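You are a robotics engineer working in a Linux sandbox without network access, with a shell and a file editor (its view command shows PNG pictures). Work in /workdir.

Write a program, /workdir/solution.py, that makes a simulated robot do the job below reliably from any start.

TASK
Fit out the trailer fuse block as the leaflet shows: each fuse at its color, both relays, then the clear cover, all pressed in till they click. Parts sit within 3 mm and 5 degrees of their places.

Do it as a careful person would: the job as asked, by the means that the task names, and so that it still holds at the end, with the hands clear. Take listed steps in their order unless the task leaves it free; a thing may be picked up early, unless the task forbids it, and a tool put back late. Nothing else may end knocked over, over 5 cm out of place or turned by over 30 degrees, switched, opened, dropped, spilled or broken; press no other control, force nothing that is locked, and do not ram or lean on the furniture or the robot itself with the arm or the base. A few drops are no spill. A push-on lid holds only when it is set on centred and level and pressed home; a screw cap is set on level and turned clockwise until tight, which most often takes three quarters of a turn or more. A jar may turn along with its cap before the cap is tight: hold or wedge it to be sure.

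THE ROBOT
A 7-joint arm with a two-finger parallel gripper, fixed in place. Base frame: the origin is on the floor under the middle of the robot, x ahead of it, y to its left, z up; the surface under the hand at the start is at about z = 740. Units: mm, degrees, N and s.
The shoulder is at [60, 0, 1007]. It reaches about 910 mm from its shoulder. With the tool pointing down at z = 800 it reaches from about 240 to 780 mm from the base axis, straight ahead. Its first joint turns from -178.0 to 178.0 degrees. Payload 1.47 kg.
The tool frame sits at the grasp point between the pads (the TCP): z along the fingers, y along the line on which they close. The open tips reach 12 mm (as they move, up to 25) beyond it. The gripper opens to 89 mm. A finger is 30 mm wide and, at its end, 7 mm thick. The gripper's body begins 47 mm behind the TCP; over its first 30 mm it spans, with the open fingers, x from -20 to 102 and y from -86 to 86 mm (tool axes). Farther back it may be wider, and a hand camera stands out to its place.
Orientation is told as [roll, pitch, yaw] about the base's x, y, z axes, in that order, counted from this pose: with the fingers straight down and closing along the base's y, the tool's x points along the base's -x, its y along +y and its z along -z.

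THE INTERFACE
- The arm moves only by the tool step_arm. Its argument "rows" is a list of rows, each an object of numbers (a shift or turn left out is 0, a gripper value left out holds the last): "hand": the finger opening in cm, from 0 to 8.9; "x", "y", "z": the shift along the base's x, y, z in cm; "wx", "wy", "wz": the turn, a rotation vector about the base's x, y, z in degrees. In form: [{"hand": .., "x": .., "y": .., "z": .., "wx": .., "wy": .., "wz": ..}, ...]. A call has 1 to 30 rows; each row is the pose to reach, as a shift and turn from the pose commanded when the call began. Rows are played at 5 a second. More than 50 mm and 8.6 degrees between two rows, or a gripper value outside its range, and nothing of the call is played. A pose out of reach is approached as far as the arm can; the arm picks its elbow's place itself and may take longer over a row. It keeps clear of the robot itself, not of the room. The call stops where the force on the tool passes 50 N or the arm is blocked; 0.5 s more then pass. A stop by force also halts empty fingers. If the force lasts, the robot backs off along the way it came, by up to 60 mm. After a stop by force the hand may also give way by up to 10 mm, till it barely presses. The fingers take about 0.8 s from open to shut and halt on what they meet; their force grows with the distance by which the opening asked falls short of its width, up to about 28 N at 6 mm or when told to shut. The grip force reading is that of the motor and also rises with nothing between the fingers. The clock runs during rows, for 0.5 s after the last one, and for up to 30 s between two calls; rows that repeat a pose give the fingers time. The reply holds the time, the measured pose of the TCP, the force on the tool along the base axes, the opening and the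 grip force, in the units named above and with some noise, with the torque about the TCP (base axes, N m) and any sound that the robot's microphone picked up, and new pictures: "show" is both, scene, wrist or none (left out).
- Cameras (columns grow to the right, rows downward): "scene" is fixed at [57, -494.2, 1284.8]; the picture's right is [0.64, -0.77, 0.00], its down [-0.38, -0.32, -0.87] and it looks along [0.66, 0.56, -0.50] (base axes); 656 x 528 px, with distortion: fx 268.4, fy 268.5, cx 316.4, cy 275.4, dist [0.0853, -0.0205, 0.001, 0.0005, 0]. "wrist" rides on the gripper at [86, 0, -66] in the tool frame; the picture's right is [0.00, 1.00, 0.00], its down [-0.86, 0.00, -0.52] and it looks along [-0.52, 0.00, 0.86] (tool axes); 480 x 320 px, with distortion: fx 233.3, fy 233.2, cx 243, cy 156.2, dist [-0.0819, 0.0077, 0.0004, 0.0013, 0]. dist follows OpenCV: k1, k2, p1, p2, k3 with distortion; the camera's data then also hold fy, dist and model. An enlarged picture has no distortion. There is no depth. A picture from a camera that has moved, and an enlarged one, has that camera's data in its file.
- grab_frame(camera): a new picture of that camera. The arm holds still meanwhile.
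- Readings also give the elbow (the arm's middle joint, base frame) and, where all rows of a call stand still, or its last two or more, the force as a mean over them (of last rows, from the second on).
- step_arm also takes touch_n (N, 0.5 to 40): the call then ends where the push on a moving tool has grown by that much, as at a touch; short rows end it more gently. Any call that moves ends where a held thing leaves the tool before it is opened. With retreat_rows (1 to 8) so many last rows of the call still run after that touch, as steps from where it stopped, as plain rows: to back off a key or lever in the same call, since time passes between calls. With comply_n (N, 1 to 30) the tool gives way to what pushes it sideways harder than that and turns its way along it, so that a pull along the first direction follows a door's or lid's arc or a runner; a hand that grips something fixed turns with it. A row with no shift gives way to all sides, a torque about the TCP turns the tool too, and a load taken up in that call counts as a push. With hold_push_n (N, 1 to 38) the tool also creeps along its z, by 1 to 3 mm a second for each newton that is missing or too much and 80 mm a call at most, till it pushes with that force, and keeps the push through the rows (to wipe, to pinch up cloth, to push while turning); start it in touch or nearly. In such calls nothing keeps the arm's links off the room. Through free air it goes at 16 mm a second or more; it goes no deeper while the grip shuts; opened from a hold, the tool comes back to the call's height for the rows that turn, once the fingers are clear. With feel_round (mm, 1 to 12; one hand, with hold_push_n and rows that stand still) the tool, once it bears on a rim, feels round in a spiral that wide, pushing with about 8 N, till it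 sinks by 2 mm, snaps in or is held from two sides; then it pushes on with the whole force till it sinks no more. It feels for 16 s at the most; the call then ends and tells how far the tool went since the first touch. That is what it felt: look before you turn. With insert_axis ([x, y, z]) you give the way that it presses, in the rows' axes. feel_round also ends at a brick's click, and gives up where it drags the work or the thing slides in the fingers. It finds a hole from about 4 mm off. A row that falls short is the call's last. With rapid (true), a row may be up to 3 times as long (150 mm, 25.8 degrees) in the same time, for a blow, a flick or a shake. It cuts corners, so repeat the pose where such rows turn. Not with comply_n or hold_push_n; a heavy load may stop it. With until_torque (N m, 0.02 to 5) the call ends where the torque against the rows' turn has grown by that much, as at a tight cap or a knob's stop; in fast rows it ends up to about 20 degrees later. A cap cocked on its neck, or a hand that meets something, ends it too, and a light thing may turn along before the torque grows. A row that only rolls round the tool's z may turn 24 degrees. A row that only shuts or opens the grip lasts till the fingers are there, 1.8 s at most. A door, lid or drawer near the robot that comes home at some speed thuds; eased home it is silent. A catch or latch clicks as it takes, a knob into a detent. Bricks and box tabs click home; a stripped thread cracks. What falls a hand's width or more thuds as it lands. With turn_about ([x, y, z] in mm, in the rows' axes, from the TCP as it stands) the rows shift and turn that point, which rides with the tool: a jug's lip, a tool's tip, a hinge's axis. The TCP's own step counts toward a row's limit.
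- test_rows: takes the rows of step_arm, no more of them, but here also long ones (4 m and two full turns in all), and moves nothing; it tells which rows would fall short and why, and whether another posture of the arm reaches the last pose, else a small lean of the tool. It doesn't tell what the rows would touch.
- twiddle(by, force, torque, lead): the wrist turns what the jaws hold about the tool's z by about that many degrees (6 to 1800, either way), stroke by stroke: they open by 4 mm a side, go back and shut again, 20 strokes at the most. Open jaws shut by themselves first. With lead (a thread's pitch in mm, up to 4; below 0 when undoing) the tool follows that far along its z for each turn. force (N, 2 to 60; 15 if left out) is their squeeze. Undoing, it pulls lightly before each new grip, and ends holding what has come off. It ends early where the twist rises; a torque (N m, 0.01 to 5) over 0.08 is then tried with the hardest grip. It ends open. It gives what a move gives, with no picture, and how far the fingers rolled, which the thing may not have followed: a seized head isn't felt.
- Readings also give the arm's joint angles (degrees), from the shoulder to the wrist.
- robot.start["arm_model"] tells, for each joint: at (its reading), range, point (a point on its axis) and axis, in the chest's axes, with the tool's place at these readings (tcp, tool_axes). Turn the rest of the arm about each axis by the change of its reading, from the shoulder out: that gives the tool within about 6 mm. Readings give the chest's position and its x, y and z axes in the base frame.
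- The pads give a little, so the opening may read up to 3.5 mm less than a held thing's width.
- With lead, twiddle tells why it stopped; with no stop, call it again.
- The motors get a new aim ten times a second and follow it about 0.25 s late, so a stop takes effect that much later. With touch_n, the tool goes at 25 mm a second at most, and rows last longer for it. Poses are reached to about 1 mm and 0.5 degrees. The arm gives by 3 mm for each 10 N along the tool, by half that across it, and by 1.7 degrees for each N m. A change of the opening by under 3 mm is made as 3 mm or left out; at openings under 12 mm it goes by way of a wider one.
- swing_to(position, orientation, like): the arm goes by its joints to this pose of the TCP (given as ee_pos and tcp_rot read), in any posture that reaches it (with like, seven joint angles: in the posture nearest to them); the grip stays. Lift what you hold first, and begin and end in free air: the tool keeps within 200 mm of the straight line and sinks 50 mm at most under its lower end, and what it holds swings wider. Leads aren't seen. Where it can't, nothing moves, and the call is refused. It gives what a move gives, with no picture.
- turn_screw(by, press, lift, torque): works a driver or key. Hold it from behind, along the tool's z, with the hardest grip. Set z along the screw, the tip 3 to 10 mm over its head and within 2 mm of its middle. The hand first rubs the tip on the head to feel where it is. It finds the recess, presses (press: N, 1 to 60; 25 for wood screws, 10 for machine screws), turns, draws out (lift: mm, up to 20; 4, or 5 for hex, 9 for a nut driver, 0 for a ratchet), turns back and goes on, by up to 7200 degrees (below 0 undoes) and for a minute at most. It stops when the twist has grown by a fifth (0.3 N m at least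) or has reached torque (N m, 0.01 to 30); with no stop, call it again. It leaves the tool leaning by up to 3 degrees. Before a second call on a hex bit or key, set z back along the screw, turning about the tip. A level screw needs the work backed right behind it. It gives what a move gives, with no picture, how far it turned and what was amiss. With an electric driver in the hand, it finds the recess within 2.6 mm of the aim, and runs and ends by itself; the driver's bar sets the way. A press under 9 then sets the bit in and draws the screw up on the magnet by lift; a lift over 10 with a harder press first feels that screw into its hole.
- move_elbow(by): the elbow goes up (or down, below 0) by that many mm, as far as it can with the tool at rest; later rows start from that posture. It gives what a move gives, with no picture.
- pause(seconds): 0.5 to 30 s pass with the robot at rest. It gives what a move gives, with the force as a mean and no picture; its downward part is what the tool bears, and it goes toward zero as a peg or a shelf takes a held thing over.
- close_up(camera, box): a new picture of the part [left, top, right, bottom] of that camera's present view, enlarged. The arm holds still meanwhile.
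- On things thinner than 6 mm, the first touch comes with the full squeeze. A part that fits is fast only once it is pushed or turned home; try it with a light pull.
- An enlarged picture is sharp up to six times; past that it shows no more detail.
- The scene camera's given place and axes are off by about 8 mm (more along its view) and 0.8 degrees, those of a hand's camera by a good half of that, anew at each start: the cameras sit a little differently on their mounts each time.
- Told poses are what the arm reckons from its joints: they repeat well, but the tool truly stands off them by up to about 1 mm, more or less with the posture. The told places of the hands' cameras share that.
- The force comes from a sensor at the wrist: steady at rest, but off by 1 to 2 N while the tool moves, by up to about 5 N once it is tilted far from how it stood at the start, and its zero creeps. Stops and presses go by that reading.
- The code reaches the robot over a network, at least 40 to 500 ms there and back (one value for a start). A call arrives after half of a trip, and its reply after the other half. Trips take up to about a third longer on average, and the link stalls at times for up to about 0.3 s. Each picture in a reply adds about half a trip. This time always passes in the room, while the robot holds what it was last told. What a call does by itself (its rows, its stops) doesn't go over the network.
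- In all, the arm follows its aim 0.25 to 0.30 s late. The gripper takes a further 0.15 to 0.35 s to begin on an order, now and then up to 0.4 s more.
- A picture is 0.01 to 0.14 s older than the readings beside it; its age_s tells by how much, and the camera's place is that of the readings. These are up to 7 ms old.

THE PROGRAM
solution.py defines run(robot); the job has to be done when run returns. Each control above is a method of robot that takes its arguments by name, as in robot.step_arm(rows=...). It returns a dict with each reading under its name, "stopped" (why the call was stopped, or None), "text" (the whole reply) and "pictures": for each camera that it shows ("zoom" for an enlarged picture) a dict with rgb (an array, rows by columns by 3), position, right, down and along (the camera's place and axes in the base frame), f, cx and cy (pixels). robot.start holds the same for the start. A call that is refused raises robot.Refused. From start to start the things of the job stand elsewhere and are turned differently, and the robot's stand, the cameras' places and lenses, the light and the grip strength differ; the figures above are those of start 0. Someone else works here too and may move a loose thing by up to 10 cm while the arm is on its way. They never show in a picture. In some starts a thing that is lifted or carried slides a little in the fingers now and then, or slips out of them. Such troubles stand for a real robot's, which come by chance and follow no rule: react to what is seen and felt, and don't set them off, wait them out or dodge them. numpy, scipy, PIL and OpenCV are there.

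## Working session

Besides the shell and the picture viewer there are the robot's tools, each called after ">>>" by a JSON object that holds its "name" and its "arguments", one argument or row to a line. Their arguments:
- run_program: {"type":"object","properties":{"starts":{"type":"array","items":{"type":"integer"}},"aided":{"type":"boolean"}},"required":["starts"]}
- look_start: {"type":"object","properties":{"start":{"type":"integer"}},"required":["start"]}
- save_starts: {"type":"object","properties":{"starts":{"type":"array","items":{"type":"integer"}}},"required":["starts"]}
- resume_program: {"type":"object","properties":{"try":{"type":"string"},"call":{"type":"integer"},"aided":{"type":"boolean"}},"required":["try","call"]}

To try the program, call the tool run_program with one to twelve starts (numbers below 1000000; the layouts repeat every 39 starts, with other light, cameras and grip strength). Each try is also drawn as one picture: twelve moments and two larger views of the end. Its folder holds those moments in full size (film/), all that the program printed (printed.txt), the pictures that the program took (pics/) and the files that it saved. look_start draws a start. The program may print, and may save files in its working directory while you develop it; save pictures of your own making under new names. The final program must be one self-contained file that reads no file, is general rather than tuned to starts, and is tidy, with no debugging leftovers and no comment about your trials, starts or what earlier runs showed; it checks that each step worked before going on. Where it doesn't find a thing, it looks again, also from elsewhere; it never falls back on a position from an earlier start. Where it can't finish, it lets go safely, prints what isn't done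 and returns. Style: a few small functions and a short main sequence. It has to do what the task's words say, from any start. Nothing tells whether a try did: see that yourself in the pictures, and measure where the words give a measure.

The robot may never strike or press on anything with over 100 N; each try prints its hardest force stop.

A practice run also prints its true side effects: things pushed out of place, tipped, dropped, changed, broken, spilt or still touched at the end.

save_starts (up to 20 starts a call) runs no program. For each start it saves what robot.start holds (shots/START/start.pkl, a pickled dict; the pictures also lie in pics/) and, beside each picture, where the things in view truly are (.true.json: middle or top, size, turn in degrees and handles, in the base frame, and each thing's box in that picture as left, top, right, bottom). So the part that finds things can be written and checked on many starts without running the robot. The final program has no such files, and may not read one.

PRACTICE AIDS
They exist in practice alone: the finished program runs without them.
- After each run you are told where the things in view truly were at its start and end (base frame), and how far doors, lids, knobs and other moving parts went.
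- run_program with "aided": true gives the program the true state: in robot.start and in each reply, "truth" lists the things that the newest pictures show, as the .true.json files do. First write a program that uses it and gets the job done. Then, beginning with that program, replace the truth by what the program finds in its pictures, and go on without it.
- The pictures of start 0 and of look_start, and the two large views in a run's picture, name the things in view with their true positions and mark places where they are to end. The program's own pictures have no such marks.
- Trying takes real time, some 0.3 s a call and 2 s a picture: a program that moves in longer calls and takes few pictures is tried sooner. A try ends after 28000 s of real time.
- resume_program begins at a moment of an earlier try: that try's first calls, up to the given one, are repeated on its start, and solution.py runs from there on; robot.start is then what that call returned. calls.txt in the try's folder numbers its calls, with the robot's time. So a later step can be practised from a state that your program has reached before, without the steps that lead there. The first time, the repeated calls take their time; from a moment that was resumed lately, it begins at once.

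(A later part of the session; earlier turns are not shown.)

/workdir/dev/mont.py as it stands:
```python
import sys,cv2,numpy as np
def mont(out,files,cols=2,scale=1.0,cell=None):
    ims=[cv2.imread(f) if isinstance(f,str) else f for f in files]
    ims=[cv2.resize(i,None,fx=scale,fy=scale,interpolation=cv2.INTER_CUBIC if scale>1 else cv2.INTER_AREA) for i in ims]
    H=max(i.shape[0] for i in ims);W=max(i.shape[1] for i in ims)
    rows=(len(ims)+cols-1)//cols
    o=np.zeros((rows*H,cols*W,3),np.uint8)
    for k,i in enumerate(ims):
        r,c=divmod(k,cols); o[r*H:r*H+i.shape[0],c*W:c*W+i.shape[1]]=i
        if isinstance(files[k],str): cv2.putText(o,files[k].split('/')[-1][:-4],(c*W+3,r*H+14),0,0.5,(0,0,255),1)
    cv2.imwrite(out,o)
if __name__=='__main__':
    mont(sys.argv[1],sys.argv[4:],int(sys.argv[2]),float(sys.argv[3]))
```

```bash
cd /workdir && cat src/e_plan.py dev/tail_debug.py; cat dev/lib.py; ls runs/010_start0 | head; wc runs/010_start0/log.txt
```

```text
# ---------------------------------------------------------------- planning grasps

HOVER = 45 * Z
TIP_GAP = 0.8


@dataclass
class Transfer:
    """A way to take a part and set it down: the tool's pose in the part's frame, and where the part ends."""
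    grasp: np.ndarray
    width: float
    opening: float
    goal: np.ndarray
    pick_posture: np.ndarray
    place_posture: np.ndarray


def up_across(axis):
    """The steepest upward direction that is square to `axis`."""
    return unit(Z - axis * axis[..., 2:])


def grasps_across(shape, pose, axis):
    """Tool poses, in the part's frame, that close along one of its axes: at many leans and offsets."""
    closing = pose[:3, axis]
    up = up_across(closing)
    level = np.cross(closing, up)
    sideways = np.linspace(-75, 75, 7) if shape is COVER else (0, 6, -6, 12, -12)
    lean, sign, side, lift = grid(np.radians(np.arange(-66, 67, 4)), (1, -1), sideways, (0, 5, 10, 15)).T[..., None]
    along, across = level * np.sin(lean) - up * np.cos(lean), sign * closing
    tips = pose[:3, 3] + 8 * along + side * level + lift * up
    tools = pose_of(np.stack([np.cross(across, along), across, along], -1), tips - tip_length(shape.size[axis]) * along)
    return inverse(pose) @ tools


def kept_above(grasps, pose, floor, width, opening):
    """The grasps, shifted on the part at `pose` so that the finger tips stay above `floor`."""
    tools = pose @ grasps
    lowest = carry(tools, grid((-15, 15), (-opening / 2 - 7, opening / 2 + 7), [tip_length(width)]))[..., 2].min(1)
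    up = up_across(tools[:, :3, 1])
    return inverse(pose) @ shift(up * np.maximum(floor - lowest, 0)[:, None] / up[:, 2:]) @ tools


def pad_area(shape, grasps, axis):
    """How much of the part's side lies under a finger."""
    spans = [[0] if k == axis else np.linspace(-0.47, 0.47, 31 if side > 100 else 11) * side for k, side in enumerate(shape.size)]
    x, _, z = np.moveaxis(carry(inverse(grasps), grid(*spans)), -1, 0)
    tip = tip_length(shape.size[axis])
    return ((np.abs(x) < 15) & (z < tip) & (z > tip - 35)).mean(1) * shape.size.prod() / shape.size[axis]


def hand_gaps(room, tools, opening, touching=("table",)):
    """Gaps round the fingers, which may come close to `touching`, and round the rest of the hand."""
    fingers, hand = finger_balls(opening), hand_balls(opening)
    return (room.clearance(carry(tools, fingers[:, :3]), 0, touching),
            room.clearance(carry(tools, hand[:, :3]), hand[:, 3]))


def transfer_options(room, shape, pose, goal, floor):
    """Grasps that are free both at `pose` and at `goal`, as (cost, grasp, width, opening, goal)."""
    for axis, spare in product((0,) if shape is COVER else (0, 1), (12, 6)):
        if abs(pose[2, axis]) > 0.6 or abs(goal[2, axis]) > 0.6:
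            continue
        width, opening = shape.size[axis], shape.size[axis] + spare
        grasps = grasps_across(shape, pose, axis)
        grasps = grasps[(goal @ grasps)[:, 2, 2] < -0.35]
        for frame, level in ((pose, TABLE + TIP_GAP), (goal, floor)):
            grasps = kept_above(grasps, frame, level, width, opening)
        area = pad_area(shape, grasps, axis)
        grasps, area = grasps[area > 42], area[area > 42]
        fingers, hand = np.minimum(hand_gaps(room, pose @ grasps, opening),
                                   hand_gaps(room, goal @ grasps, opening, ("table", "bar")))
        lean = np.degrees(np.arccos(-np.array([(frame @ grasps)[:, 2, 2] for frame in (pose, goal)]).clip(-1, 1)))
        off_middle = norm(carry(grasps, 15 * Z))
        costs = (6000 / area + 6 * (6 - fingers).clip(0) + 3 * (10 - hand).clip(0) + 0.3 * lean.sum(0)
                 + 0.5 * off_middle + 3 * (12 - spare))
        for index in np.flatnonzero((fingers > 1) & (hand > 3)):
            yield costs[index], grasps[index], width, opening, goal


def plan_transfer(arm, shape, pose, goals, floor):
    """The best way to bring a part from `pose` to one of `goals`, or None."""
    options = sorted((option for goal in goals for option in transfer_options(arm.room, shape, pose, goal, floor)),
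                     key=lambda option: option[0])
    reach = [norm(carry(pose @ option[1], -247 * Z) - arm.chain.shoulder) for option in options]
    options = [option for option, distance in zip(options, reach) if distance < 722]
    for first in range(0, min(len(options), 600), 100):
        batch = options[first:first + 100]
        picks, pick_costs = arm.approaches(np.array([pose @ option[1] for option in batch]), HOVER)
        places, place_costs = arm.approaches(np.array([option[4] @ option[1] for option in batch]), HOVER)
        costs = np.array([option[0] for option in batch]) + 0.4 * (pick_costs + place_costs) + 0.05 * norm(picks - places)
        best = costs.argmin()
        if np.isfinite(costs[best]):
            return Transfer(*batch[best][1:], picks[best], places[best])
    return None


def fingertip_poses(point, leans, outward):
    """Poses of the shut fingers with their lowest edge on `point`, leaning outward by each of `leans`."""
    poses = []
    for lean, yaw in product(leans, range(0, 360, 30)):
        tool = turn(lean * np.cross(outward, Z)) @ turn(yaw * Z) @ pose_of(FINGERS_DOWN)
        corners = carry(tool, grid((-15, 15), (-7, 7), [tip_length(0)]))
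        lowest = corners[corners[:, 2] < corners[:, 2].min() + 0.5].mean(0)
        poses.append(shift(point - lowest) @ tool)
    return np.array(poses)


def plan_slide(arm, shape, pose):
    """How to slide a part into the open or into reach with a finger on its top: tool pose, posture, shift."""
    outline = carry(pose, np.vstack([shape.points, shape.corners]))
    top = np.r_[pose[:2, 3], pose[2, 3] + (shape.size / 2 / np.maximum(np.abs(pose[2, :3]), 1e-6)).min()]
    outward = unit((top - arm.chain.shoulder) * [1, 1, 0])
    headings = np.radians(np.arange(0, 360, 10))
    slides = np.vstack([length * np.c_[np.cos(headings), np.sin(headings), 0 * headings] for length in (30, 60, 110)])
    swept = outline + slides[:, None, None] * np.linspace(0.15, 1, 8)[:, None, None]
    gaps = arm.room.clearance(swept * [1, 1, 0] + (TABLE + 5) * Z, 0, ("table",))
    too_far = (norm((top + slides - arm.chain.shoulder)[:, :2]) - 680).clip(0)
    costs = too_far + 0.1 * norm(slides) - gaps[:, -1].clip(0, 25) - 2 * gaps.clip(-10, 4).sum(1)
    tools = fingertip_poses(top, (0, 15, 25, 35), outward)
    postures, awkward = arm.approaches(tools, HOVER)
    awkward += 150 * norm(tools[:, :2, 2])
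    for slide in slides[np.argsort(costs)[:12]]:
        gaps = np.min([hand_gaps(arm.room, shift(share * slide) @ tools, 0) for share in (0, 0.5, 1)], (0, 1))
        total = np.where(gaps > 1.5, awkward - 10 * gaps.clip(0, 6), np.inf)
        if np.isfinite(total.min()):
            return tools[total.argmin()], postures[total.argmin()], slide
    return None


# ---- debug harness
import pickle, functools, time as _time, traceback
_LOG=open('log.txt','w'); _PICS=[]; _STATE={}
def _fmt(x):
    if isinstance(x,np.ndarray):
        if x.shape==(4,4): return 'P(%s r%s)'%(x[:3,3].round(1).tolist(),turn_between(np.eye(4),x).round(0).astype(int).tolist())
        return str(x.round(1).tolist()) if x.size<10 else 'arr%s'%(x.shape,)
    if isinstance(x,(float,np.floating)): return '%.2f'%x
    if isinstance(x,(tuple,list)): return '('+', '.join(_fmt(y) for y in x[:4])+')'
    if isinstance(x,Part): return x.name
    if isinstance(x,Transfer): return 'T(grasp %s z%s w%.0f o%.0f goal %s q%s q%s)'%(carry(x.grasp,25*Z).round(1).tolist(),x.grasp[:3,2].round(2).tolist(),x.width,x.opening,_fmt(x.goal),x.pick_posture.round().astype(int).tolist(),x.place_posture.round().astype(int).tolist())
    if isinstance(x,(str,int,bool,type(None))): return str(x)
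    return ''
def _say(*a): print(*a,file=_LOG,flush=True)
def _trace(owner,name,args=True):
    f=owner[name] if isinstance(owner,dict) else getattr(owner,name)
    @functools.wraps(f)
    def g(*a,**k):
        t=_time.process_time()
        try: r=f(*a,**k)
        except Setback as e: _say(name,'!!',e); raise
        _say(name,*[_fmt(x) for x in a if args and _fmt(x)],'->',_fmt(r),'[pic %d call %d cpu %.1f]'%(len(_PICS),_STATE['n'],_time.process_time()-t)); _STATE.setdefault('ev',[]).append((name,len(_PICS),r if name in('fit_part','fit_cover','check_place','seen_in_hand') else None)); return r
    if isinstance(owner,dict): owner[name]=g
    else: setattr(owner,name,g)
for _n in 'match_block calibrate fit_leaflet fit_part fit_cover plan_transfer plan_slide seen_in_hand pick_up carry_over'.split(): _trace(globals(),_n,False)
for _n in 'touch_down check_place insert press_home slide_out lay_out install'.split(): _trace(globals(),_n)
_trace(Bench,'inspect')
class _Robot:
    def __init__(s,r): s._r=r; s.start=r.start; s.Refused=r.Refused; _STATE['n']=0
    def __getattr__(s,n):
        f=getattr(s._r,n)
        def g(**k):
            _STATE['n']+=1
            r=f(**k)
            if n=='close_up': _PICS.append((r['pictures']['zoom'],_STATE['bench'].arm.pose,r.get('truth')))
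            else:
                ex=[l[:110] for l in r['text'].split('\n') if l.split(':')[0] not in('time','ee_pos','tcp_rot','contact_force','wrist_torque','grip_width','finger_force','joint angles','elbow','chest position','chest axes',"joints allow a turn about the tool's z of",'stops so far','mean force')]
                _say('    .',_STATE['n'],n[:5],{a:b for a,b in k.items() if a not in('rows','position','orientation','like')} or '',r['time'],r['ee_pos'],r['tcp_rot'],'F',r['contact_force'],'w',r['grip_width'],np.round(r['joint angles']).astype(int).tolist(),ex or '')
            return r
        return g
_init=Bench.__init__
def _binit(s,*a): _STATE['bench']=s; _init(s,*a)
Bench.__init__=_binit
_run=run
def run(robot):
    try: globals().get('_experiment',_run)(_Robot(robot))
    finally:
        b=_STATE['bench']
        pickle.dump(dict(pics=_PICS,block=b.block,correction=b.camera.correction,tint=b.camera.table_tint,ev=_STATE.get('ev'),heights=b.room.heights,boxes={k:(v.pose,v.size) for k,v in b.room.boxes.items()}),open('data.pkl','wb'))
import sys,pickle,time,json,glob,os
sys.path.insert(0,'/workdir/dev')
from mont import mont
for _f in sorted(glob.glob('/workdir/src/[a-y]_*.py')): exec(compile(open(_f).read(),_f,'exec'))
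class Cam: correction=np.eye(4)
def start_view(s,cam='scene'):
    p=dict(pickle.load(open(f'/workdir/shots/{s}/start.pkl','rb'))['pictures'][cam])
    K=np.array([[p['f'],0,p['cx']],[0,p['fy'],p['cy']],[0,0,1]])
    p['rgb']=cv2.undistort(p['rgb'],K,np.array(p['dist'])); return View(p,Cam)
def truth0(s):
    th={}
    for c in ('scene','wrist'):
        for t in json.load(open(f'/workdir/shots/{s}/pics/000_{c}.true.json'))['things']: th[(t['name'],tuple(t['centre']))]=t
    return list(th.values())
def yaw_of(T): return np.degrees(np.arctan2(T[1,0],T[0,0]))
calls.txt
data.pkl
film
film.png
log.txt
pics
printed.txt
solution.py
  2145  51127 274117 runs/010_start0/log.txt
```

```bash
cd /workdir && grep -v '^    \.' runs/010_start0/log.txt | cut -c1-260 | head -70
```

```text
match_block -> (0.80, P([534.9, -140.0, 740.0] r[0, 0, 0])) [pic 1 call 7 cpu 0.1]
match_block -> (0.79, P([534.9, -142.5, 740.0] r[0, 0, 0])) [pic 1 call 7 cpu 0.0]
match_block -> (0.79, P([534.9, -142.5, 740.0] r[0, 0, 0])) [pic 2 call 14 cpu 0.1]
match_block -> (0.81, P([532.4, -140.0, 740.0] r[0, 0, 0])) [pic 2 call 14 cpu 0.0]
calibrate -> (P([531.7, -140.0, 740.0] r[0, 0, 0]), (green, blue, yellow, red)) [pic 13 call 62 cpu 0.7]
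fit_leaflet -> (, 0.87) [pic 13 call 62 cpu 2.4]
fit_part -> (P([458.3, 49.3, 744.5] r[89, -18, -18]), 0.75) [pic 17 call 75 cpu 1.5]
inspect green fuse [458.9, 52.5, 755.0] -> P([458.3, 49.3, 744.5] r[89, -18, -18]) [pic 17 call 75 cpu 1.9]
plan_transfer -> T(grasp [0.0, 9.2, -0.4] z[0.0, -0.53, -0.85] w29 o41 goal P([531.6, -45.9, 797.0] r[0, 0, 0]) q[-26, 11, 5, 146, 77, 60, -153] q[5, 13, 5, 122, -39, 58, -55]) [pic 17 call 75 cpu 0.2]
check_place green fuse P([458.3, 49.3, 744.5] r[89, -18, -18]) -> P([458.6, 49.4, 744.5] r[89, -18, -18]) [pic 18 call 82 cpu 0.1]
touch_down P([450.6, 30.2, 766.9] r[-112, -75, -62]) 4.29 3 -> -0.87 [pic 18 call 85 cpu 0.0]
pick_up -> P([-7.4, 0.0, 29.7] r[-109, -109, 31]) [pic 18 call 87 cpu 0.2]
seen_in_hand -> (P([-9.4, 0.1, 33.3] r[-94, -95, 48]), 0.75) [pic 19 call 88 cpu 0.2]
seen_in_hand -> (P([-9.1, -0.1, 32.1] r[-96, -96, 47]), 0.86) [pic 20 call 96 cpu 0.2]
carry_over -> P([-7.4, 0.0, 29.7] r[-109, -109, 31]) [pic 20 call 96 cpu 0.4]
touch_down P([531.3, -23.8, 818.3] r[109, 109, -31]) 0 7 -> 4.38 [pic 20 call 99 cpu 0.0]
insert green fuse T(grasp [0.0, 9.2, -0.4] z[0.0, -0.53, -0.85] w29 o41 goal P([531.6, -45.9, 797.0] r[0, 0, 0]) q[-26, 11, 5, 146, 77, 60, -153] q[5, 13, 5, 122, -39, 58, -55]) P([-7.4, 0.0, 29.7] r[-109, -109, 31]) -> None [pic 20 call 102 cpu 0.0]
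touch_down P([531.6, -45.9, 830.6] r[180, 0, 0]) 7 3 -> 5.60 [pic 20 call 106 cpu 0.0]
press_home !! the green fuse did not click
fit_part -> (P([531.5, -47.1, 796.9] r[0, 0, -179]), 0.89) [pic 24 call 124 cpu 1.6]
inspect green fuse [531.6, -45.9, 791.5] -> P([531.5, -47.1, 796.9] r[0, 0, -179]) [pic 24 call 124 cpu 2.0]
touch_down P([531.6, -45.9, 830.6] r[180, 0, 0]) 7 3 -> 0.80 [pic 24 call 129 cpu 0.0]
press_home !! the green fuse did not click
fit_part -> (P([531.5, -47.0, 797.3] r[0, 0, -178]), 0.90) [pic 28 call 147 cpu 1.6]
inspect green fuse [531.5, -47.1, 796.9] -> P([531.5, -47.0, 797.3] r[0, 0, -178]) [pic 28 call 147 cpu 2.0]
touch_down P([531.6, -45.9, 830.6] r[180, 0, 0]) 7 3 -> 1.00 [pic 28 call 152 cpu 0.0]
press_home !! the green fuse did not click
fit_part -> (P([531.4, -47.1, 797.3] r[0, 0, -179]), 0.90) [pic 32 call 170 cpu 1.6]
inspect green fuse [531.5, -47.0, 797.3] -> P([531.4, -47.1, 797.3] r[0, 0, -179]) [pic 32 call 170 cpu 2.0]
touch_down P([531.6, -45.9, 830.6] r[180, 0, 0]) 7 3 -> 0.80 [pic 32 call 175 cpu 0.0]
press_home !! the green fuse did not click
fit_part -> (P([531.5, -47.3, 797.1] r[0, 0, -178]), 0.87) [pic 36 call 193 cpu 1.7]
inspect green fuse [531.4, -47.1, 797.3] -> P([531.5, -47.3, 797.1] r[0, 0, -178]) [pic 36 call 193 cpu 2.1]
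touch_down P([531.6, -45.9, 830.6] r[180, 0, 0]) 7 3 -> 0.80 [pic 36 call 198 cpu 0.0]
press_home !! the green fuse did not click
fit_part -> (P([531.3, -47.4, 797.4] r[0, 0, 2]), 0.87) [pic 40 call 216 cpu 1.7]
inspect green fuse [531.5, -47.3, 797.1] -> P([531.3, -47.4, 797.4] r[0, 0, 2]) [pic 40 call 216 cpu 2.1]
touch_down P([531.6, -45.9, 830.6] r[180, 0, 0]) 7 3 -> 0.70 [pic 40 call 221 cpu 0.0]
press_home !! the green fuse did not click
fit_part -> (P([531.3, -47.2, 797.2] r[0, 0, 2]), 0.88) [pic 44 call 239 cpu 1.7]
inspect green fuse [531.3, -47.4, 797.4] -> P([531.3, -47.2, 797.2] r[0, 0, 2]) [pic 44 call 239 cpu 2.1]
touch_down P([531.6, -45.9, 830.6] r[180, 0, 0]) 7 3 -> 0.80 [pic 44 call 244 cpu 0.0]
press_home !! the green fuse did not click
fit_part -> (P([531.5, -47.4, 797.2] r[0, 0, -179]), 0.87) [pic 48 call 262 cpu 1.6]
inspect green fuse [531.3, -47.2, 797.2] -> P([531.5, -47.4, 797.2] r[0, 0, -179]) [pic 48 call 262 cpu 2.0]
touch_down P([531.6, -45.9, 830.6] r[180, 0, 0]) 7 3 -> 0.90 [pic 48 call 267 cpu 0.0]
press_home !! the green fuse did not click
fit_part -> (P([531.5, -47.1, 796.9] r[0, 0, 2]), 0.87) [pic 52 call 285 cpu 1.6]
inspect green fuse [531.5, -47.4, 797.2] -> P([531.5, -47.1, 796.9] r[0, 0, 2]) [pic 52 call 285 cpu 2.0]
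touch_down P([531.6, -45.9, 830.6] r[180, 0, 0]) 7 3 -> 0.60 [pic 52 call 290 cpu 0.0]
press_home !! the green fuse did not click
fit_part -> (P([531.4, -47.2, 796.5] r[0, 0, -180]), 0.87) [pic 56 call 308 cpu 1.6]
inspect green fuse [531.5, -47.1, 796.9] -> P([531.4, -47.2, 796.5] r[0, 0, -180]) [pic 56 call 308 cpu 2.1]
touch_down P([531.6, -45.9, 830.6] r[180, 0, 0]) 7 3 -> 0.80 [pic 56 call 313 cpu 0.0]
press_home !! the green fuse did not click
install green fuse -> False [pic 56 call 317 cpu 21.4]
fit_part -> (P([306.2, 16.2, 744.5] r[-42, -101, 101]), 0.84) [pic 60 call 334 cpu 1.6]
inspect blue fuse [309.8, 20.0, 755.0] -> P([306.2, 16.2, 744.5] r[-42, -101, 101]) [pic 60 call 334 cpu 2.0]
plan_transfer -> None [pic 60 call 334 cpu 0.1]
plan_transfer -> T(grasp [-0.0, 1.7, 0.3] z[-0.0, 1.0, 0.03] w29 o41 goal P([401.1, 159.8, 744.4] r[0, 127, -127]) q[5, -27, -1, 171, -2, 38, -38] q[27, -1, -1, 147, -3, 35, -62]) [pic 60 call 334 cpu 0.6]
plan_transfer -> T(grasp [0.0, -10.1, -2.2] z[0.0, 0.41, -0.91] w29 o41 goal P([531.6, -70.4, 797.0] r[0, 0, -180]) q[-15, 17, 5, 144, 71, 70, -159] q[-5, 10, 8, 124, -33, 52, -65]) [pic 60 call 334 cpu 0.4]
check_place blue fuse P([306.2, 16.2, 744.5] r[-42, -101, 101]) -> P([305.6, 15.6, 744.5] r[-42, -100, 100]) [pic 61 call 339 cpu 0.1]
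touch_down P([306.1, 16.0, 767.7] r[166, 68, -3]) 0 3 -> 0.11 [pic 61 call 342 cpu 0.0]
pick_up -> P([0.1, 0.0, 23.6] r[68, -68, -70]) [pic 61 call 343 cpu 0.1]
seen_in_hand -> (P([-2.0, -0.1, 25.8] r[69, -69, -69]), 0.66) [pic 62 call 344 cpu 0.2]
seen_in_hand -> (P([-5.3, 0.8, 27.9] r[70, -70, -69]), 0.57) [pic 63 call 350 cpu 0.2]
carry_over -> P([-3.1, 0.9, 25.8] r[69, -69, -69]) [pic 63 call 350 cpu 0.5]
touch_down P([400.2, 163.0, 770.2] r[127, 127, 0]) 4 3 -> -1.98 [pic 63 call 352 cpu 0.0]
lay_out blue fuse P([306.2, 16.2, 744.5] r[-42, -101, 101]) -> True [pic 63 call 354 cpu 1.5]
fit_part -> (P([401.5, 162.9, 744.5] r[90, 0, 0]), 0.81) [pic 67 call 368 cpu 1.5]
```

```bash
cd /workdir && awk '/^    \. /{ if ($2>=82 && $2<=134) print }' runs/010_start0/log.txt | cut -c1-330
```

```text
    . 83 step_  119.1 [450.4, 30.0, 812.3] [0.5, 58.0, -112.4] F [0.0, 0.0, 0.2] w 41.3 [-26, 11, 4, 146, 77, 60, -153] 
    . 84 step_ {'touch_n': 6} 121.6 [450.6, 30.0, 777.3] [0.5, 58.1, -112.4] F [-0.1, -0.2, 0.3] w 41.3 [-26, 18, 5, 144, 80, 58, -159] 
    . 85 step_ {'touch_n': 3} 124.5 [450.6, 29.5, 766.0] [0.4, 58.1, -112.5] F [0.0, 0.0, 0.5] w 41.3 [-26, 20, 5, 143, 80, 58, -161] ['stopped in row 10: the force on the tool changed by as much as was asked; the commanded pose now lies on the r']
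    . 86 step_  125.8 [450.2, 29.9, 766.8] [0.5, 58.1, -112.5] F [-0.1, 0.6, 0.1] w 41.3 [-26, 20, 5, 143, 80, 58, -161] 
    . 87 step_  128.1 [450.3, 29.8, 766.9] [0.5, 58.1, -112.4] F [-0.1, 0.4, 0.5] w 28.8 [-26, 20, 5, 143, 80, 58, -161] 
    . 89 step_ {'touch_n': 30} 131.6 [450.1, 30.4, 812.1] [0.5, 58.0, -112.5] F [0.1, 0.4, -0.2] w 28.8 [-26, 11, 4, 146, 77, 60, -153] 
    . 90 swing  133.1 [446.2, 37.7, 831.7] [-2.4, 51.2, -101.0] F [0.1, 0.3, 0.1] w 28.8 [-23, 9, 5, 140, 59, 62, -143] 
    . 91 swing  134.5 [451.3, 31.2, 845.4] [-7.3, 38.1, -94.1] F [-0.2, 0.4, -0.1] w 28.8 [-19, 7, 6, 134, 41, 62, -129] 
    . 92 swing  136.1 [474.9, 24.8, 859.7] [-8.8, 19.8, -90.0] F [0.1, 0.6, -0.2] w 28.8 [-13, 6, 8, 128, 21, 58, -110] 
    . 93 swing  137.5 [504.7, 22.1, 872.1] [-6.6, 1.9, -88.4] F [0.0, 0.2, -0.5] w 28.8 [-7, 7, 9, 124, 1, 56, -90] 
    . 94 swing  139.0 [522.2, 7.7, 872.2] [-3.8, -15.0, -89.0] F [-0.1, 0.2, 0.0] w 28.8 [-1, 10, 8, 122, -19, 56, -72] 
    . 95 swing  140.5 [531.1, -24.1, 863.1] [0.0, -31.9, -89.7] F [0.3, 0.5, 0.0] w 28.8 [4, 13, 6, 122, -40, 58, -55] 
    . 97 step_  142.4 [531.1, -24.0, 863.2] [0.0, -31.8, -89.7] F [0.3, 0.4, 0.0] w 28.8 [4, 13, 6, 122, -39, 58, -55] 
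    . 98 step_ {'touch_n': 10} 144.8 [531.4, -24.0, 828.4] [0.0, -31.8, -89.7] F [-0.2, 0.5, 0.0] w 28.8 [4, 17, 6, 123, -42, 55, -52] 
    . 99 step_ {'touch_n': 7} 147.2 [532.1, -23.8, 822.7] [0.2, -32.0, -89.8] F [0.3, -0.1, 0.6] w 28.8 [4, 18, 6, 123, -43, 54, -51] ['stopped in row 8: the force on the tool changed by as much as was asked; the commanded pose now lies on the ro']
    . 100 step_  148.6 [532.1, -23.8, 822.7] [0.2, -32.0, -89.8] F [0.3, 0.1, 0.1] w 28.8 [4, 18, 6, 123, -43, 54, -51] 
    . 101 step_  150.6 [532.1, -23.8, 822.7] [0.2, -32.0, -89.8] F [0.2, 0.1, 0.1] w 40.6 [4, 18, 6, 123, -43, 54, -51] 
    . 102 step_  152.3 [532.2, -23.5, 868.1] [0.2, -32.0, -89.8] F [0.0, 0.2, 0.1] w 40.6 [4, 12, 6, 122, -39, 59, -55] 
    . 103 step_  154.7 [532.2, -23.5, 868.0] [0.2, -32.0, -89.8] F [0.1, 0.2, 0.1] w 0.0 [4, 12, 6, 122, -39, 59, -55] 
    . 104 swing  156.8 [531.3, -46.1, 872.0] [0.0, 0.0, 179.9] F [-0.1, 0.4, 0.1] w 0.0 [-5, 8, -1, 124, 0, 48, -6] 
    . 105 step_ {'touch_n': 6} 159.2 [531.1, -46.1, 840.7] [0.1, 0.0, -179.9] F [0.1, 0.4, -0.1] w 0.0 [-5, 11, -1, 126, 0, 43, -6] 
    . 106 step_ {'touch_n': 3} 161.1 [531.5, -46.0, 836.2] [0.1, -0.1, -179.8] F [0.2, 0.2, 0.2] w 0.0 [-5, 12, -1, 126, 0, 42, -6] ['stopped in row 5: the force on the tool changed by as much as was asked; the commanded pose now lies on the ro']
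    . 107 step_ {'touch_n': 30} 164.7 [531.4, -46.9, 831.6] [0.1, -0.1, -179.8] F [-1.4, 0.2, 2.2] w 0.0 [-5, 12, -1, 126, 0, 42, -6] ['stopped in row 14: the force on the tool changed by as much as was asked; the commanded pose now lies on the r']
    . 108 step_ {'touch_n': 40} 168.4 [531.7, -46.8, 831.4] [0.1, 0.0, -179.8] F [-1.7, 0.2, 3.4] w 0.0 [-5, 12, -1, 126, 0, 42, -6] ['stopped in row 14: the force on the tool changed by as much as was asked; the commanded pose now lies on the r']
    . 109 step_  169.9 [530.8, -46.4, 870.5] [0.1, 0.0, -179.9] F [0.5, 0.0, -0.2] w 0.0 [-5, 8, -1, 124, 0, 48, -6] 
    . 110 step_  171.2 [530.8, -46.3, 870.3] [0.1, 0.0, -179.9] F [0.5, 0.1, 0.0] w 0.0 [-5, 8, -1, 124, 0, 48, -6] 
    . 111 swing  172.8 [506.3, -43.9, 959.9] [0.3, 8.2, 177.4] F [0.3, 0.5, 0.1] w 0.0 [-5, -9, -1, 130, 0, 51, -3] 
    . 112 swing  174.3 [467.3, -40.1, 1033.7] [0.4, 16.3, 174.4] F [0.0, -0.3, -0.4] w 0.0 [-5, -26, 0, 136, -1, 54, 1] 
    . 113 step_  175.6 [467.6, -40.1, 1033.6] [0.4, 16.2, 174.4] F [0.2, -0.2, -0.2] w 0.0 [-5, -26, 0, 136, -1, 54, 0] 
    . 116 swing  178.3 [459.0, -9.5, 966.9] [17.1, 15.4, 176.7] F [0.1, 0.0, 0.1] w 0.0 [7, -22, 1, 143, -26, 50, 28] 
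    . 117 swing  179.8 [451.3, 43.9, 916.9] [29.2, 23.4, -173.2] F [0.1, -0.1, 0.3] w 0.0 [21, -18, 0, 150, -52, 45, 57] 
    . 118 step_  181.1 [451.4, 43.8, 917.0] [29.1, 23.3, -173.2] F [0.0, -0.3, 0.2] w 0.0 [21, -18, 0, 150, -52, 45, 57] 
    . 120 swing  183.5 [416.1, -16.8, 887.7] [11.7, 4.9, 176.7] F [0.2, 0.0, 0.1] w 0.0 [3, -18, 0, 150, -17, 45, 19] 
    . 121 swing  185.3 [413.2, -52.0, 888.0] [-11.6, 5.3, 172.1] F [0.1, 0.2, -0.1] w 0.0 [-14, -18, 0, 151, 18, 45, -19] 
    . 122 swing  187.2 [436.0, -118.4, 917.1] [-28.9, 23.5, 162.1] F [0.5, 0.0, 0.1] w 0.0 [-30, -18, -1, 151, 51, 44, -56] 
    . 123 step_  188.4 [436.0, -118.1, 917.1] [-28.8, 23.4, 162.2] F [0.2, -0.1, 0.0] w 0.0 [-30, -18, -1, 151, 51, 44, -56] 
    . 125 step_  192.3 [436.0, -118.1, 917.1] [-28.8, 23.4, 162.2] F [0.3, 0.0, -0.1] w 0.0 [-30, -18, -1, 151, 51, 44, -56] 
    . 126 swing  193.9 [478.5, -81.5, 894.6] [-16.8, 8.1, 174.0] F [0.1, 0.2, -0.3] w 0.0 [-20, -5, 1, 137, 26, 46, -31] 
    . 127 swing  195.4 [531.8, -45.8, 871.6] [0.0, -0.3, 179.9] F [0.5, 0.8, 0.2] w 0.0 [-6, 8, 0, 124, 0, 48, -5] 
    . 128 step_ {'touch_n': 6} 197.9 [531.3, -46.1, 840.8] [0.0, -0.3, 179.9] F [0.0, 0.3, 0.2] w 0.0 [-6, 11, 0, 126, 0, 44, -5] 
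    . 129 step_ {'touch_n': 3} 200.6 [531.6, -46.2, 831.4] [0.0, -0.2, 179.9] F [-0.3, 0.0, 0.5] w 0.0 [-6, 12, 0, 126, 0, 42, -5] ['stopped in row 9: the force on the tool changed by as much as was asked; the commanded pose now lies on the ro']
    . 130 step_ {'touch_n': 30} 203.7 [532.0, -46.3, 831.4] [0.0, -0.2, 179.9] F [-0.3, 0.1, 1.1] w 0.0 [-6, 12, 0, 126, 0, 42, -5] ['stopped in row 11: the force on the tool changed by as much as was asked; the commanded pose now lies on the r']
    . 131 step_ {'touch_n': 40} 207.1 [531.8, -46.3, 831.4] [0.0, -0.2, 179.9] F [-2.4, 0.4, 3.9] w 0.0 [-6, 12, 0, 126, 0, 42, -5] ['stopped in row 13: the force on the tool changed by as much as was asked; the commanded pose now lies on the r']
    . 132 step_  208.6 [531.5, -46.3, 871.1] [0.0, -0.2, 179.9] F [0.3, 0.1, 0.1] w 0.0 [-6, 8, 0, 124, 0, 48, -6] 
    . 133 step_  209.8 [531.5, -46.3, 870.9] [0.0, -0.2, 179.9] F [0.3, 0.0, 0.0] w 0.0 [-6, 8, 0, 124, 0, 48, -6] 
    . 134 swing  211.4 [507.2, -44.2, 963.8] [0.6, 8.1, 177.0] F [0.3, 0.3, -0.5] w 0.0 [-6, -9, 0, 130, 0, 51, -2] 
```

```bash
cd /workdir && grep -v '^    \.' runs/010_start0/log.txt | cut -c1-200 | sed -n '71,400p' | grep -v -E '^(fit_part|seen_in)' | awk '{k=$1" "$2; print}' | head -75; grep -n heard runs/010_start0/log.txt | cut -c1-300 | head -20
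```

```text
inspect blue fuse [401.1, 159.8, 744.4] -> P([401.5, 162.9, 744.5] r[90, 0, 0]) [pic 67 call 368 cpu 1.9]
plan_transfer -> T(grasp [-0.0, 10.1, -2.2] z[-0.0, -0.41, -0.91] w29 o41 goal P([531.6, -70.4, 797.0] r[0, 0, 0]) q[-15, 17, 5, 144, 72, 69, -159] q[-5, 10, 8, 124, -33, 52, -65]) [pic 67 call 368 cp
check_place blue fuse P([401.5, 162.9, 744.5] r[90, 0, 0]) -> P([401.7, 162.9, 744.5] r[90, 0, 0]) [pic 68 call 372 cpu 0.1]
touch_down P([401.6, 142.3, 764.7] r[-87, -86, -56]) 4.17 3 -> -0.75 [pic 68 call 375 cpu 0.0]
pick_up -> P([-10.1, 0.0, 27.1] r[-114, -114, 24]) [pic 68 call 377 cpu 0.1]
carry_over -> P([-7.3, -0.1, 24.9] r[-121, -121, 13]) [pic 70 call 386 cpu 0.4]
touch_down P([531.8, -57.9, 819.8] r[121, 121, -13]) 0 7 -> 12.44 [pic 70 call 389 cpu 0.0]
touch_down P([531.8, -56.4, 819.8] r[121, 121, -13]) 0 7 -> 17.44 [pic 70 call 392 cpu 0.0]
touch_down P([531.8, -59.4, 819.8] r[121, 121, -13]) 0 7 -> 21.04 [pic 70 call 395 cpu 0.0]
touch_down P([533.3, -57.9, 819.8] r[121, 121, -13]) 0 7 -> 15.44 [pic 70 call 398 cpu 0.0]
touch_down P([530.3, -57.9, 819.8] r[121, 121, -13]) 0 7 -> 15.44 [pic 70 call 402 cpu 0.0]
touch_down P([531.8, -54.9, 819.8] r[121, 121, -13]) 0 7 -> 15.34 [pic 70 call 406 cpu 0.0]
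touch_down P([531.8, -60.9, 819.8] r[121, 121, -13]) 0 7 -> 6.14 [pic 70 call 410 cpu 0.0]
insert !! the blue fuse does not go in
inspect blue fuse [401.5, 162.9, 744.5] -> None [pic 71 call 418 cpu 0.1]
inspect blue fuse [531.7, -69.6, 755.0] -> P([531.5, -76.3, 799.6] r[12, 0, 1]) [pic 81 call 453 cpu 2.1]
plan_transfer -> T(grasp [-0.2, -0.0, -2.7] z[-0.03, 0.0, -1.0] w9 o21 goal P([531.6, -70.4, 797.0] r[0, 0, 0]) q[-18, 12, 4, 118, 12, 55, -22] q[-8, 10, 0, 122, 0, 49, -8]) [pic 81 call 453 cpu 2.1]
check_place blue fuse P([531.5, -76.3, 799.6] r[12, 0, 1]) -> P([531.9, -76.2, 799.6] r[12, 1, 2]) [pic 82 call 457 cpu 0.1]
touch_down P([532.6, -80.7, 821.4] r[-168, -3, 3]) 0 3 -> 0.12 [pic 82 call 460 cpu 0.0]
pick_up -> P([0.1, 0.0, 22.5] r[180, -1, -2]) [pic 82 call 461 cpu 0.2]
carry_over -> P([-1.2, -0.1, 23.5] r[180, -1, -7]) [pic 84 call 465 cpu 0.4]
touch_down P([534.7, -70.5, 820.3] r[-180, 0, 7]) 0 7 -> 2.40 [pic 84 call 468 cpu 0.0]
insert blue fuse T(grasp [-0.2, -0.0, -2.7] z[-0.03, 0.0, -1.0] w9 o21 goal P([531.6, -70.4, 797.0] r[0, 0, 0]) q[-18, 12, 4, 118, 12, 55, -22] q[-8, 10, 0, 122, 0, 49, -8]) P([-1.2, -0.1, 23.5] r[180
touch_down P([531.6, -70.4, 830.6] r[180, 0, 0]) 7 3 -> 4.70 [pic 84 call 475 cpu 0.0]
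press_home !! the blue fuse did not click
inspect blue fuse [531.6, -70.4, 791.5] -> P([531.3, -71.1, 797.2] r[0, 0, 1]) [pic 88 call 493 cpu 2.2]
touch_down P([531.6, -70.4, 830.6] r[180, 0, 0]) 7 3 -> 0.70 [pic 88 call 498 cpu 0.0]
press_home !! the blue fuse did not click
inspect blue fuse [531.3, -71.1, 797.2] -> P([531.3, -71.2, 796.7] r[0, 0, -179]) [pic 92 call 516 cpu 2.2]
touch_down P([531.6, -70.4, 830.6] r[180, 0, 0]) 7 3 -> 0.40 [pic 92 call 521 cpu 0.0]
press_home !! the blue fuse did not click
inspect blue fuse [531.3, -71.2, 796.7] -> P([531.2, -71.1, 796.7] r[0, 0, -179]) [pic 96 call 539 cpu 2.3]
touch_down P([531.6, -70.4, 830.6] r[180, 0, 0]) 7 3 -> 0.50 [pic 96 call 544 cpu 0.0]
press_home !! the blue fuse did not click
inspect blue fuse [531.2, -71.1, 796.7] -> P([531.0, -71.0, 796.5] r[0, 0, -179]) [pic 100 call 562 cpu 2.3]
touch_down P([531.6, -70.4, 830.6] r[180, 0, 0]) 7 3 -> 0.30 [pic 100 call 567 cpu 0.0]
press_home !! the blue fuse did not click
inspect blue fuse [531.0, -71.0, 796.5] -> P([531.1, -71.0, 796.4] r[0, 0, 0]) [pic 104 call 585 cpu 2.3]
touch_down P([531.6, -70.4, 830.6] r[180, 0, 0]) 7 3 -> 0.20 [pic 104 call 590 cpu 0.0]
press_home !! the blue fuse did not click
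inspect blue fuse [531.1, -71.0, 796.4] -> P([531.1, -71.2, 796.5] r[0, 0, 0]) [pic 108 call 608 cpu 2.2]
touch_down P([531.6, -70.4, 830.6] r[180, 0, 0]) 7 3 -> 0.10 [pic 108 call 613 cpu 0.0]
press_home blue fuse -> None [pic 108 call 616 cpu 0.0]
install blue fuse -> True [pic 108 call 616 cpu 27.7]
inspect yellow fuse [379.3, 261.4, 755.0] -> P([377.6, 262.0, 744.5] r[48, -95, -95]) [pic 112 call 630 cpu 2.3]
plan_transfer -> T(grasp [-0.0, 10.1, -2.2] z[0.0, -0.41, -0.91] w29 o41 goal P([531.7, -94.9, 797.0] r[0, 0, -180]) q[75, 25, -4, 130, -63, 74, 155] q[-16, 17, -8, 113, 28, 63, 51]) [pic 112 call 630
check_place yellow fuse P([377.6, 262.0, 744.5] r[48, -95, -95]) -> P([376.4, 263.1, 744.5] r[48, -95, -95]) [pic 113 call 638 cpu 0.1]
touch_down P([359.8, 275.4, 764.7] r[130, -43, 84]) 4.18 3 -> -1.45 [pic 113 call 641 cpu 0.0]
pick_up -> P([-9.9, 0.0, 27.3] r[-114, -114, 24]) [pic 113 call 643 cpu 0.3]
carry_over -> P([-9.9, 0.0, 27.3] r[-114, -114, 24]) [pic 115 call 652 cpu 0.6]
touch_down P([531.8, -115.0, 817.9] r[-114, 114, 25]) 0 7 -> 2.65 [pic 115 call 655 cpu 0.0]
insert yellow fuse T(grasp [-0.0, 10.1, -2.2] z[0.0, -0.41, -0.91] w29 o41 goal P([531.7, -94.9, 797.0] r[0, 0, -180]) q[75, 25, -4, 130, -63, 74, 155] q[-16, 17, -8, 113, 28, 63, 51]) P([-9.9, 0.0, 2
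touch_down P([531.7, -94.9, 830.6] r[180, 0, 0]) 7 3 -> 5.90 [pic 115 call 662 cpu 0.0]
press_home !! the yellow fuse did not click
inspect yellow fuse [531.7, -94.9, 791.5] -> P([531.5, -95.1, 796.7] r[0, 0, -179]) [pic 119 call 680 cpu 2.1]
touch_down P([531.7, -94.9, 830.6] r[180, 0, 0]) 7 3 -> 0.50 [pic 119 call 685 cpu 0.0]
press_home !! the yellow fuse did not click
inspect yellow fuse [531.5, -95.1, 796.7] -> P([531.2, -95.1, 796.8] r[0, 0, 1]) [pic 123 call 703 cpu 2.2]
touch_down P([531.7, -94.9, 830.6] r[180, 0, 0]) 7 3 -> 0.40 [pic 123 call 708 cpu 0.0]
press_home !! the yellow fuse did not click
inspect yellow fuse [531.2, -95.1, 796.8] -> P([531.2, -95.3, 796.8] r[0, 0, 2]) [pic 127 call 726 cpu 2.2]
touch_down P([531.7, -94.9, 830.6] r[180, 0, 0]) 7 3 -> 0.30 [pic 127 call 731 cpu 0.0]
press_home !! the yellow fuse did not click
inspect yellow fuse [531.2, -95.3, 796.8] -> P([531.0, -95.2, 796.5] r[0, 0, 0]) [pic 131 call 749 cpu 2.1]
touch_down P([531.7, -94.9, 830.6] r[180, 0, 0]) 7 3 -> 0.50 [pic 131 call 754 cpu 0.0]
press_home !! the yellow fuse did not click
inspect yellow fuse [531.0, -95.2, 796.5] -> P([531.1, -95.1, 796.3] r[0, 0, -179]) [pic 135 call 772 cpu 2.1]
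touch_down P([531.7, -94.9, 830.6] r[180, 0, 0]) 7 3 -> 0.30 [pic 135 call 777 cpu 0.0]
press_home !! the yellow fuse did not click
inspect yellow fuse [531.1, -95.1, 796.3] -> P([531.1, -95.4, 796.2] r[0, 0, -179]) [pic 139 call 795 cpu 2.1]
touch_down P([531.7, -94.9, 830.6] r[180, 0, 0]) 7 3 -> 0.30 [pic 139 call 800 cpu 0.0]
press_home !! the yellow fuse did not click
inspect yellow fuse [531.1, -95.4, 796.2] -> P([530.9, -95.1, 796.5] r[0, 0, 0]) [pic 143 call 818 cpu 2.1]
touch_down P([531.7, -94.9, 830.6] r[180, 0, 0]) 7 3 -> 0.10 [pic 143 call 823 cpu 0.0]
press_home !! the yellow fuse did not click
628:    . 615 step_ {'touch_n': 40} 1028.1 [536.0, -71.3, 827.1] [0.2, 0.4, -179.9] F [-1.1, 0.2, 3.3] w 0.0 [-8, 14, 0, 125, 0, 41, -8] ['heard: snap', 'stopped in row 19: the force on the tool changed by as much as was asked; the commanded pose now lies on the r']
```

```bash
cd /workdir && ls runs/007*/ ; tail -45 runs/007*/printed.txt | cut -c1-220
```

```text
calls.txt
film
film.png
pics
printed.txt
redabove.pkl
reddone.pkl
redheld.pkl
redin.pkl
redin2.pkl
redleft.pkl
redpre.pkl
relabove.pkl
reldone.pkl
relheld.pkl
relin.pkl
relin2.pkl
relleft.pkl
relpre.pkl
solution.py
go [ 620.1 -152.3 1007.8] t 109.9 [620.1, -152.4, 1007.3] [-59.3, -60.5, -9.4] F [0.2, -0.2, 0.1] T [-0.01, 0.03, -0.02] w 0.0 21.8 q [0, 15, 6, 116, -87, 73, -78] []
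   tip z [ 531.4 -181.9  770.4]
go [ 620.1 -152.3 1006.8] t 111.3 [619.9, -152.5, 1006.4] [-59.3, -60.5, -9.4] F [0.2, -0.1, 0.1] T [-0.01, 0.03, -0.03] w 0.0 22.4 q [0, 15, 6, 116, -87, 73, -78] []
   tip z [ 531.2 -182.   769.5]
go [ 620.1 -152.3 1005.8] t 112.8 [619.9, -152.6, 1005.5] [-59.3, -60.5, -9.4] F [0.1, 0.0, 0.2] T [0.01, 0.03, -0.01] w 0.0 22.4 q [0, 15, 6, 116, -87, 73, -77] []
   tip z [ 531.2 -182.1  768.6]
go [ 620.1 -152.3 1004.8] t 114.2 [620.0, -152.4, 1004.4] [-59.3, -60.5, -9.4] F [-0.4, -0.5, 0.1] T [0.02, 0.02, 0.06] w 0.0 22.3 q [0, 15, 6, 116, -87, 73, -77] []
   tip z [ 531.3 -181.9  767.5]
go [ 620.1 -152.3 1003.8] t 115.7 [619.9, -152.4, 1003.4] [-59.3, -60.5, -9.4] F [-0.1, 0.0, 0.2] T [0.01, 0.03, 0.02] w 0.0 23.0 q [0, 15, 6, 116, -87, 73, -77] []
   tip z [ 531.2 -181.9  766.5]
go [ 620.1 -152.3 1002.8] t 117.2 [619.9, -152.4, 1002.4] [-59.3, -60.5, -9.4] F [-0.1, 0.1, 0.4] T [0.03, 0.03, 0.02] w 0.0 21.9 q [0, 15, 6, 116, -88, 73, -77] []
   tip z [ 531.2 -181.9  765.5]
go [ 620.1 -152.3 1001.8] t 118.7 [620.0, -152.5, 1001.5] [-59.3, -60.5, -9.4] F [-0.2, -0.2, 0.3] T [0.02, 0.02, 0.03] w 0.0 22.1 q [0, 15, 6, 116, -88, 73, -77] []
   tip z [ 531.3 -182.   764.6]
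go [ 620.1 -152.3 1000.8] t 120.1 [619.9, -152.4, 1000.5] [-59.3, -60.5, -9.4] F [0.0, -0.2, 0.6] T [0.06, 0.05, 0.0] w 0.0 22.2 q [0, 15, 6, 116, -88, 73, -77] []
   tip z [ 531.2 -181.9  763.6]
go [ 620.1 -152.3  999.8] t 121.6 [620.1, -152.3, 999.5] [-59.3, -60.5, -9.4] F [0.1, -0.3, 0.2] T [0.02, 0.03, -0.01] w 0.0 22.2 q [0, 15, 6, 116, -88, 73, -77] []
   tip z [ 531.4 -181.8  762.6]
go [ 620.1 -152.3  998.8] t 123.1 [619.9, -152.3, 998.4] [-59.3, -60.5, -9.4] F [0.2, -0.3, 0.4] T [0.04, 0.05, -0.02] w 0.0 22.1 q [0, 16, 6, 116, -88, 73, -76] []
   tip z [ 531.2 -181.8  761.5]
go [ 620.1 -152.3 1000.8] t 124.8 [620.2, -152.4, 1000.5] [-59.3, -60.6, -9.4] F [0.3, 0.2, -0.2] T [-0.07, 0.03, -0.05] w 0.0 22.1 q [0, 15, 6, 116, -88, 73, -77] []
grip 40 t 126.9 [620.2, -152.4, 1000.4] [-59.3, -60.5, -9.4] F [0.4, 0.2, -0.2] T [-0.06, 0.03, -0.07] w 40.0 0.1 q [0, 15, 6, 116, -88, 73, -77] []
go [ 620.1 -152.3 1050.8] t 128.3 [620.1, -152.3, 1050.9] [-59.3, -60.5, -9.4] F [0.2, 0.1, -0.2] T [-0.05, 0.02, -0.04] w 40.0 0.1 q [0, 11, 6, 114, -85, 73, -83] []
grip 0 t 130.9 [620.1, -152.3, 1050.7] [-59.4, -60.5, -9.4] F [0.2, 0.0, -0.2] T [-0.05, 0.03, -0.03] w 0.0 22.9 q [0, 11, 6, 114, -85, 73, -83] []
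go [ 531.2 -182.5  850. ] t 134.1 [531.2, -183.2, 850.2] [0.0, -0.1, -90.0] F [0.1, 0.4, -0.1] T [-0.05, 0.01, 0.01] w 0.0 22.7 q [-26, 15, 5, 118, -2, 47, -110] []
go [ 531.2 -182.5  820. ] t 139.2 [531.3, -182.7, 819.8] [-0.1, -0.1, -90.0] F [-0.2, 0.4, 0.2] T [-0.06, -0.03, 0.0] w 0.0 22.6 q [-26, 18, 5, 119, -2, 42, -109] []
top z 795.5
go [ 531.2 -182.5  818.5] t 140.6 [531.2, -182.7, 819.0] [-0.1, -0.1, -90.0] F [0.1, 0.1, 0.3] T [0.0, 0.01, 0.0] w 0.0 22.8 q [-26, 19, 5, 120, -2, 42, -109] []
go [ 531.2 -182.5  817. ] t 142.1 [531.3, -182.9, 816.8] [-0.1, -0.1, -90.0] F [0.0, 0.3, 0.4] T [-0.04, -0.01, 0.0] w 0.0 23.0 q [-26, 19, 5, 120, -3, 42, -109] []
go [ 531.2 -182.5  815.5] t 143.6 [531.3, -182.8, 816.1] [-0.1, -0.1, -90.0] F [0.0, 0.2, 0.2] T [-0.02, -0.01, 0.0] w 0.0 23.1 q [-26, 19, 5, 120, -3, 42, -109] []
go [ 531.2 -182.5  814. ] t 145.0 [531.3, -182.7, 813.9] [-0.1, -0.1, -90.0] F [-0.1, 0.2, 0.2] T [-0.02, -0.02, 0.01] w 0.0 22.7 q [-26, 19, 5, 120, -3, 41, -109] []
go [ 531.2 -182.5  812.5] t 146.5 [531.3, -182.7, 813.0] [-0.1, -0.1, -90.0] F [0.1, 0.6, 0.0] T [-0.08, 0.0, 0.01] w 0.0 22.5 q [-26, 19, 5, 120, -3, 41, -109] []
go [ 531.2 -182.5  811. ] t 148.0 [530.9, -182.1, 810.9] [-0.1, -0.1, -90.0] F [0.1, 0.2, 0.0] T [-0.03, 0.01, 0.01] w 0.0 22.9 q [-26, 19, 5, 120, -3, 41, -109] []
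go [ 531.2 -182.5  809.5] t 149.4 [531.1, -182.2, 810.5] [-0.1, -0.1, -90.0] F [-0.6, 0.5, 2.7] T [0.02, 0.02, 0.02] w 0.0 22.8 q [-26, 19, 5, 120, -3, 41, -109] []
go [ 531.2 -182.5  808. ] t 150.9 [531.1, -182.3, 810.5] [-0.1, 0.0, -90.0] F [-1.6, 1.0, 4.6] T [0.03, 0.05, 0.04] w 0.0 22.5 q [-26, 20, 5, 120, -3, 41, -109] []
go [ 531.2 -182.5  806.5] t 152.4 [531.2, -182.3, 810.5] [-0.1, 0.0, -89.9] F [-3.4, 1.6, 8.6] T [0.08, 0.11, 0.03] w 0.0 22.0 q [-26, 20, 5, 120, -2, 41, -109] []
go [ 531.2 -182.5  805. ] t 153.8 [531.2, -182.3, 810.5] [-0.1, 0.0, -89.9] F [-4.5, 1.9, 10.4] T [0.11, 0.12, 0.05] w 0.0 22.6 q [-26, 20, 5, 120, -2, 41, -109] []
go [ 531.2 -182.5  803.5] t 155.2 [531.2, -182.3, 810.5] [-0.1, 0.0, -89.9] F [-6.6, 2.6, 14.6] T [0.12, 0.13, 0.04] w 0.0 23.1 q [-26, 20, 5, 120, -2, 41, -109] []
go [ 531.2 -182.5  802. ] t 156.7 [531.2, -182.3, 810.5] [-0.1, 0.0, -89.9] F [-7.4, 3.2, 16.5] T [0.11, 0.2, 0.04] w 0.0 22.5 q [-26, 20, 5, 120, -2, 41, -109] []
go [ 531.2 -182.5  800.5] t 158.2 [531.2, -182.3, 810.5] [-0.1, 0.0, -89.9] F [-9.4, 3.8, 20.2] T [0.14, 0.22, 0.05] w 0.0 22.6 q [-26, 20, 5, 120, -2, 41, -109] []
go [ 531.2 -182.5  799. ] t 159.6 [531.2, -182.3, 810.5] [-0.1, 0.0, -89.9] F [-10.3, 4.2, 22.2] T [0.16, 0.26, 0.04] w 0.0 22.5 q [-26, 20, 5, 120, -2, 41, -109] []
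go [ 531.2 -182.5  797.5] t 161.1 [531.2, -182.3, 810.5] [-0.1, 0.0, -89.9] F [-12.1, 4.9, 26.1] T [0.17, 0.33, 0.04] w 0.0 22.2 q [-26, 20, 5, 120, -2, 41, -109] []
go [ 531.2 -182.5  796. ] t 162.5 [531.2, -182.3, 810.5] [-0.1, 0.0, -89.9] F [-13.2, 5.3, 28.0] T [0.17, 0.32, 0.04] w 0.0 22.6 q [-26, 20, 5, 120, -2, 41, -109] []
go [ 531.2 -182.5  880. ] t 164.0 [531.0, -182.4, 879.9] [-0.1, -0.2, -90.0] F [0.1, 0.1, 0.1] T [0.0, -0.01, 0.0] w 0.0 22.9 q [-26, 12, 5, 117, -2, 51, -110] []
[{'name': 'red fuse', 'centre': [531.0, -120.0, 785.0], 'size': [9.0, 29.0, 34.0], 'yaw': -90.0, 'tilt': 0, 'foot_top_z': [768.0, 803.0]}, {'name': 'yellow fuse', 'centre': [382.0, 258.0, 744.0], 'size': [9.0, 29.0, 34.0
```

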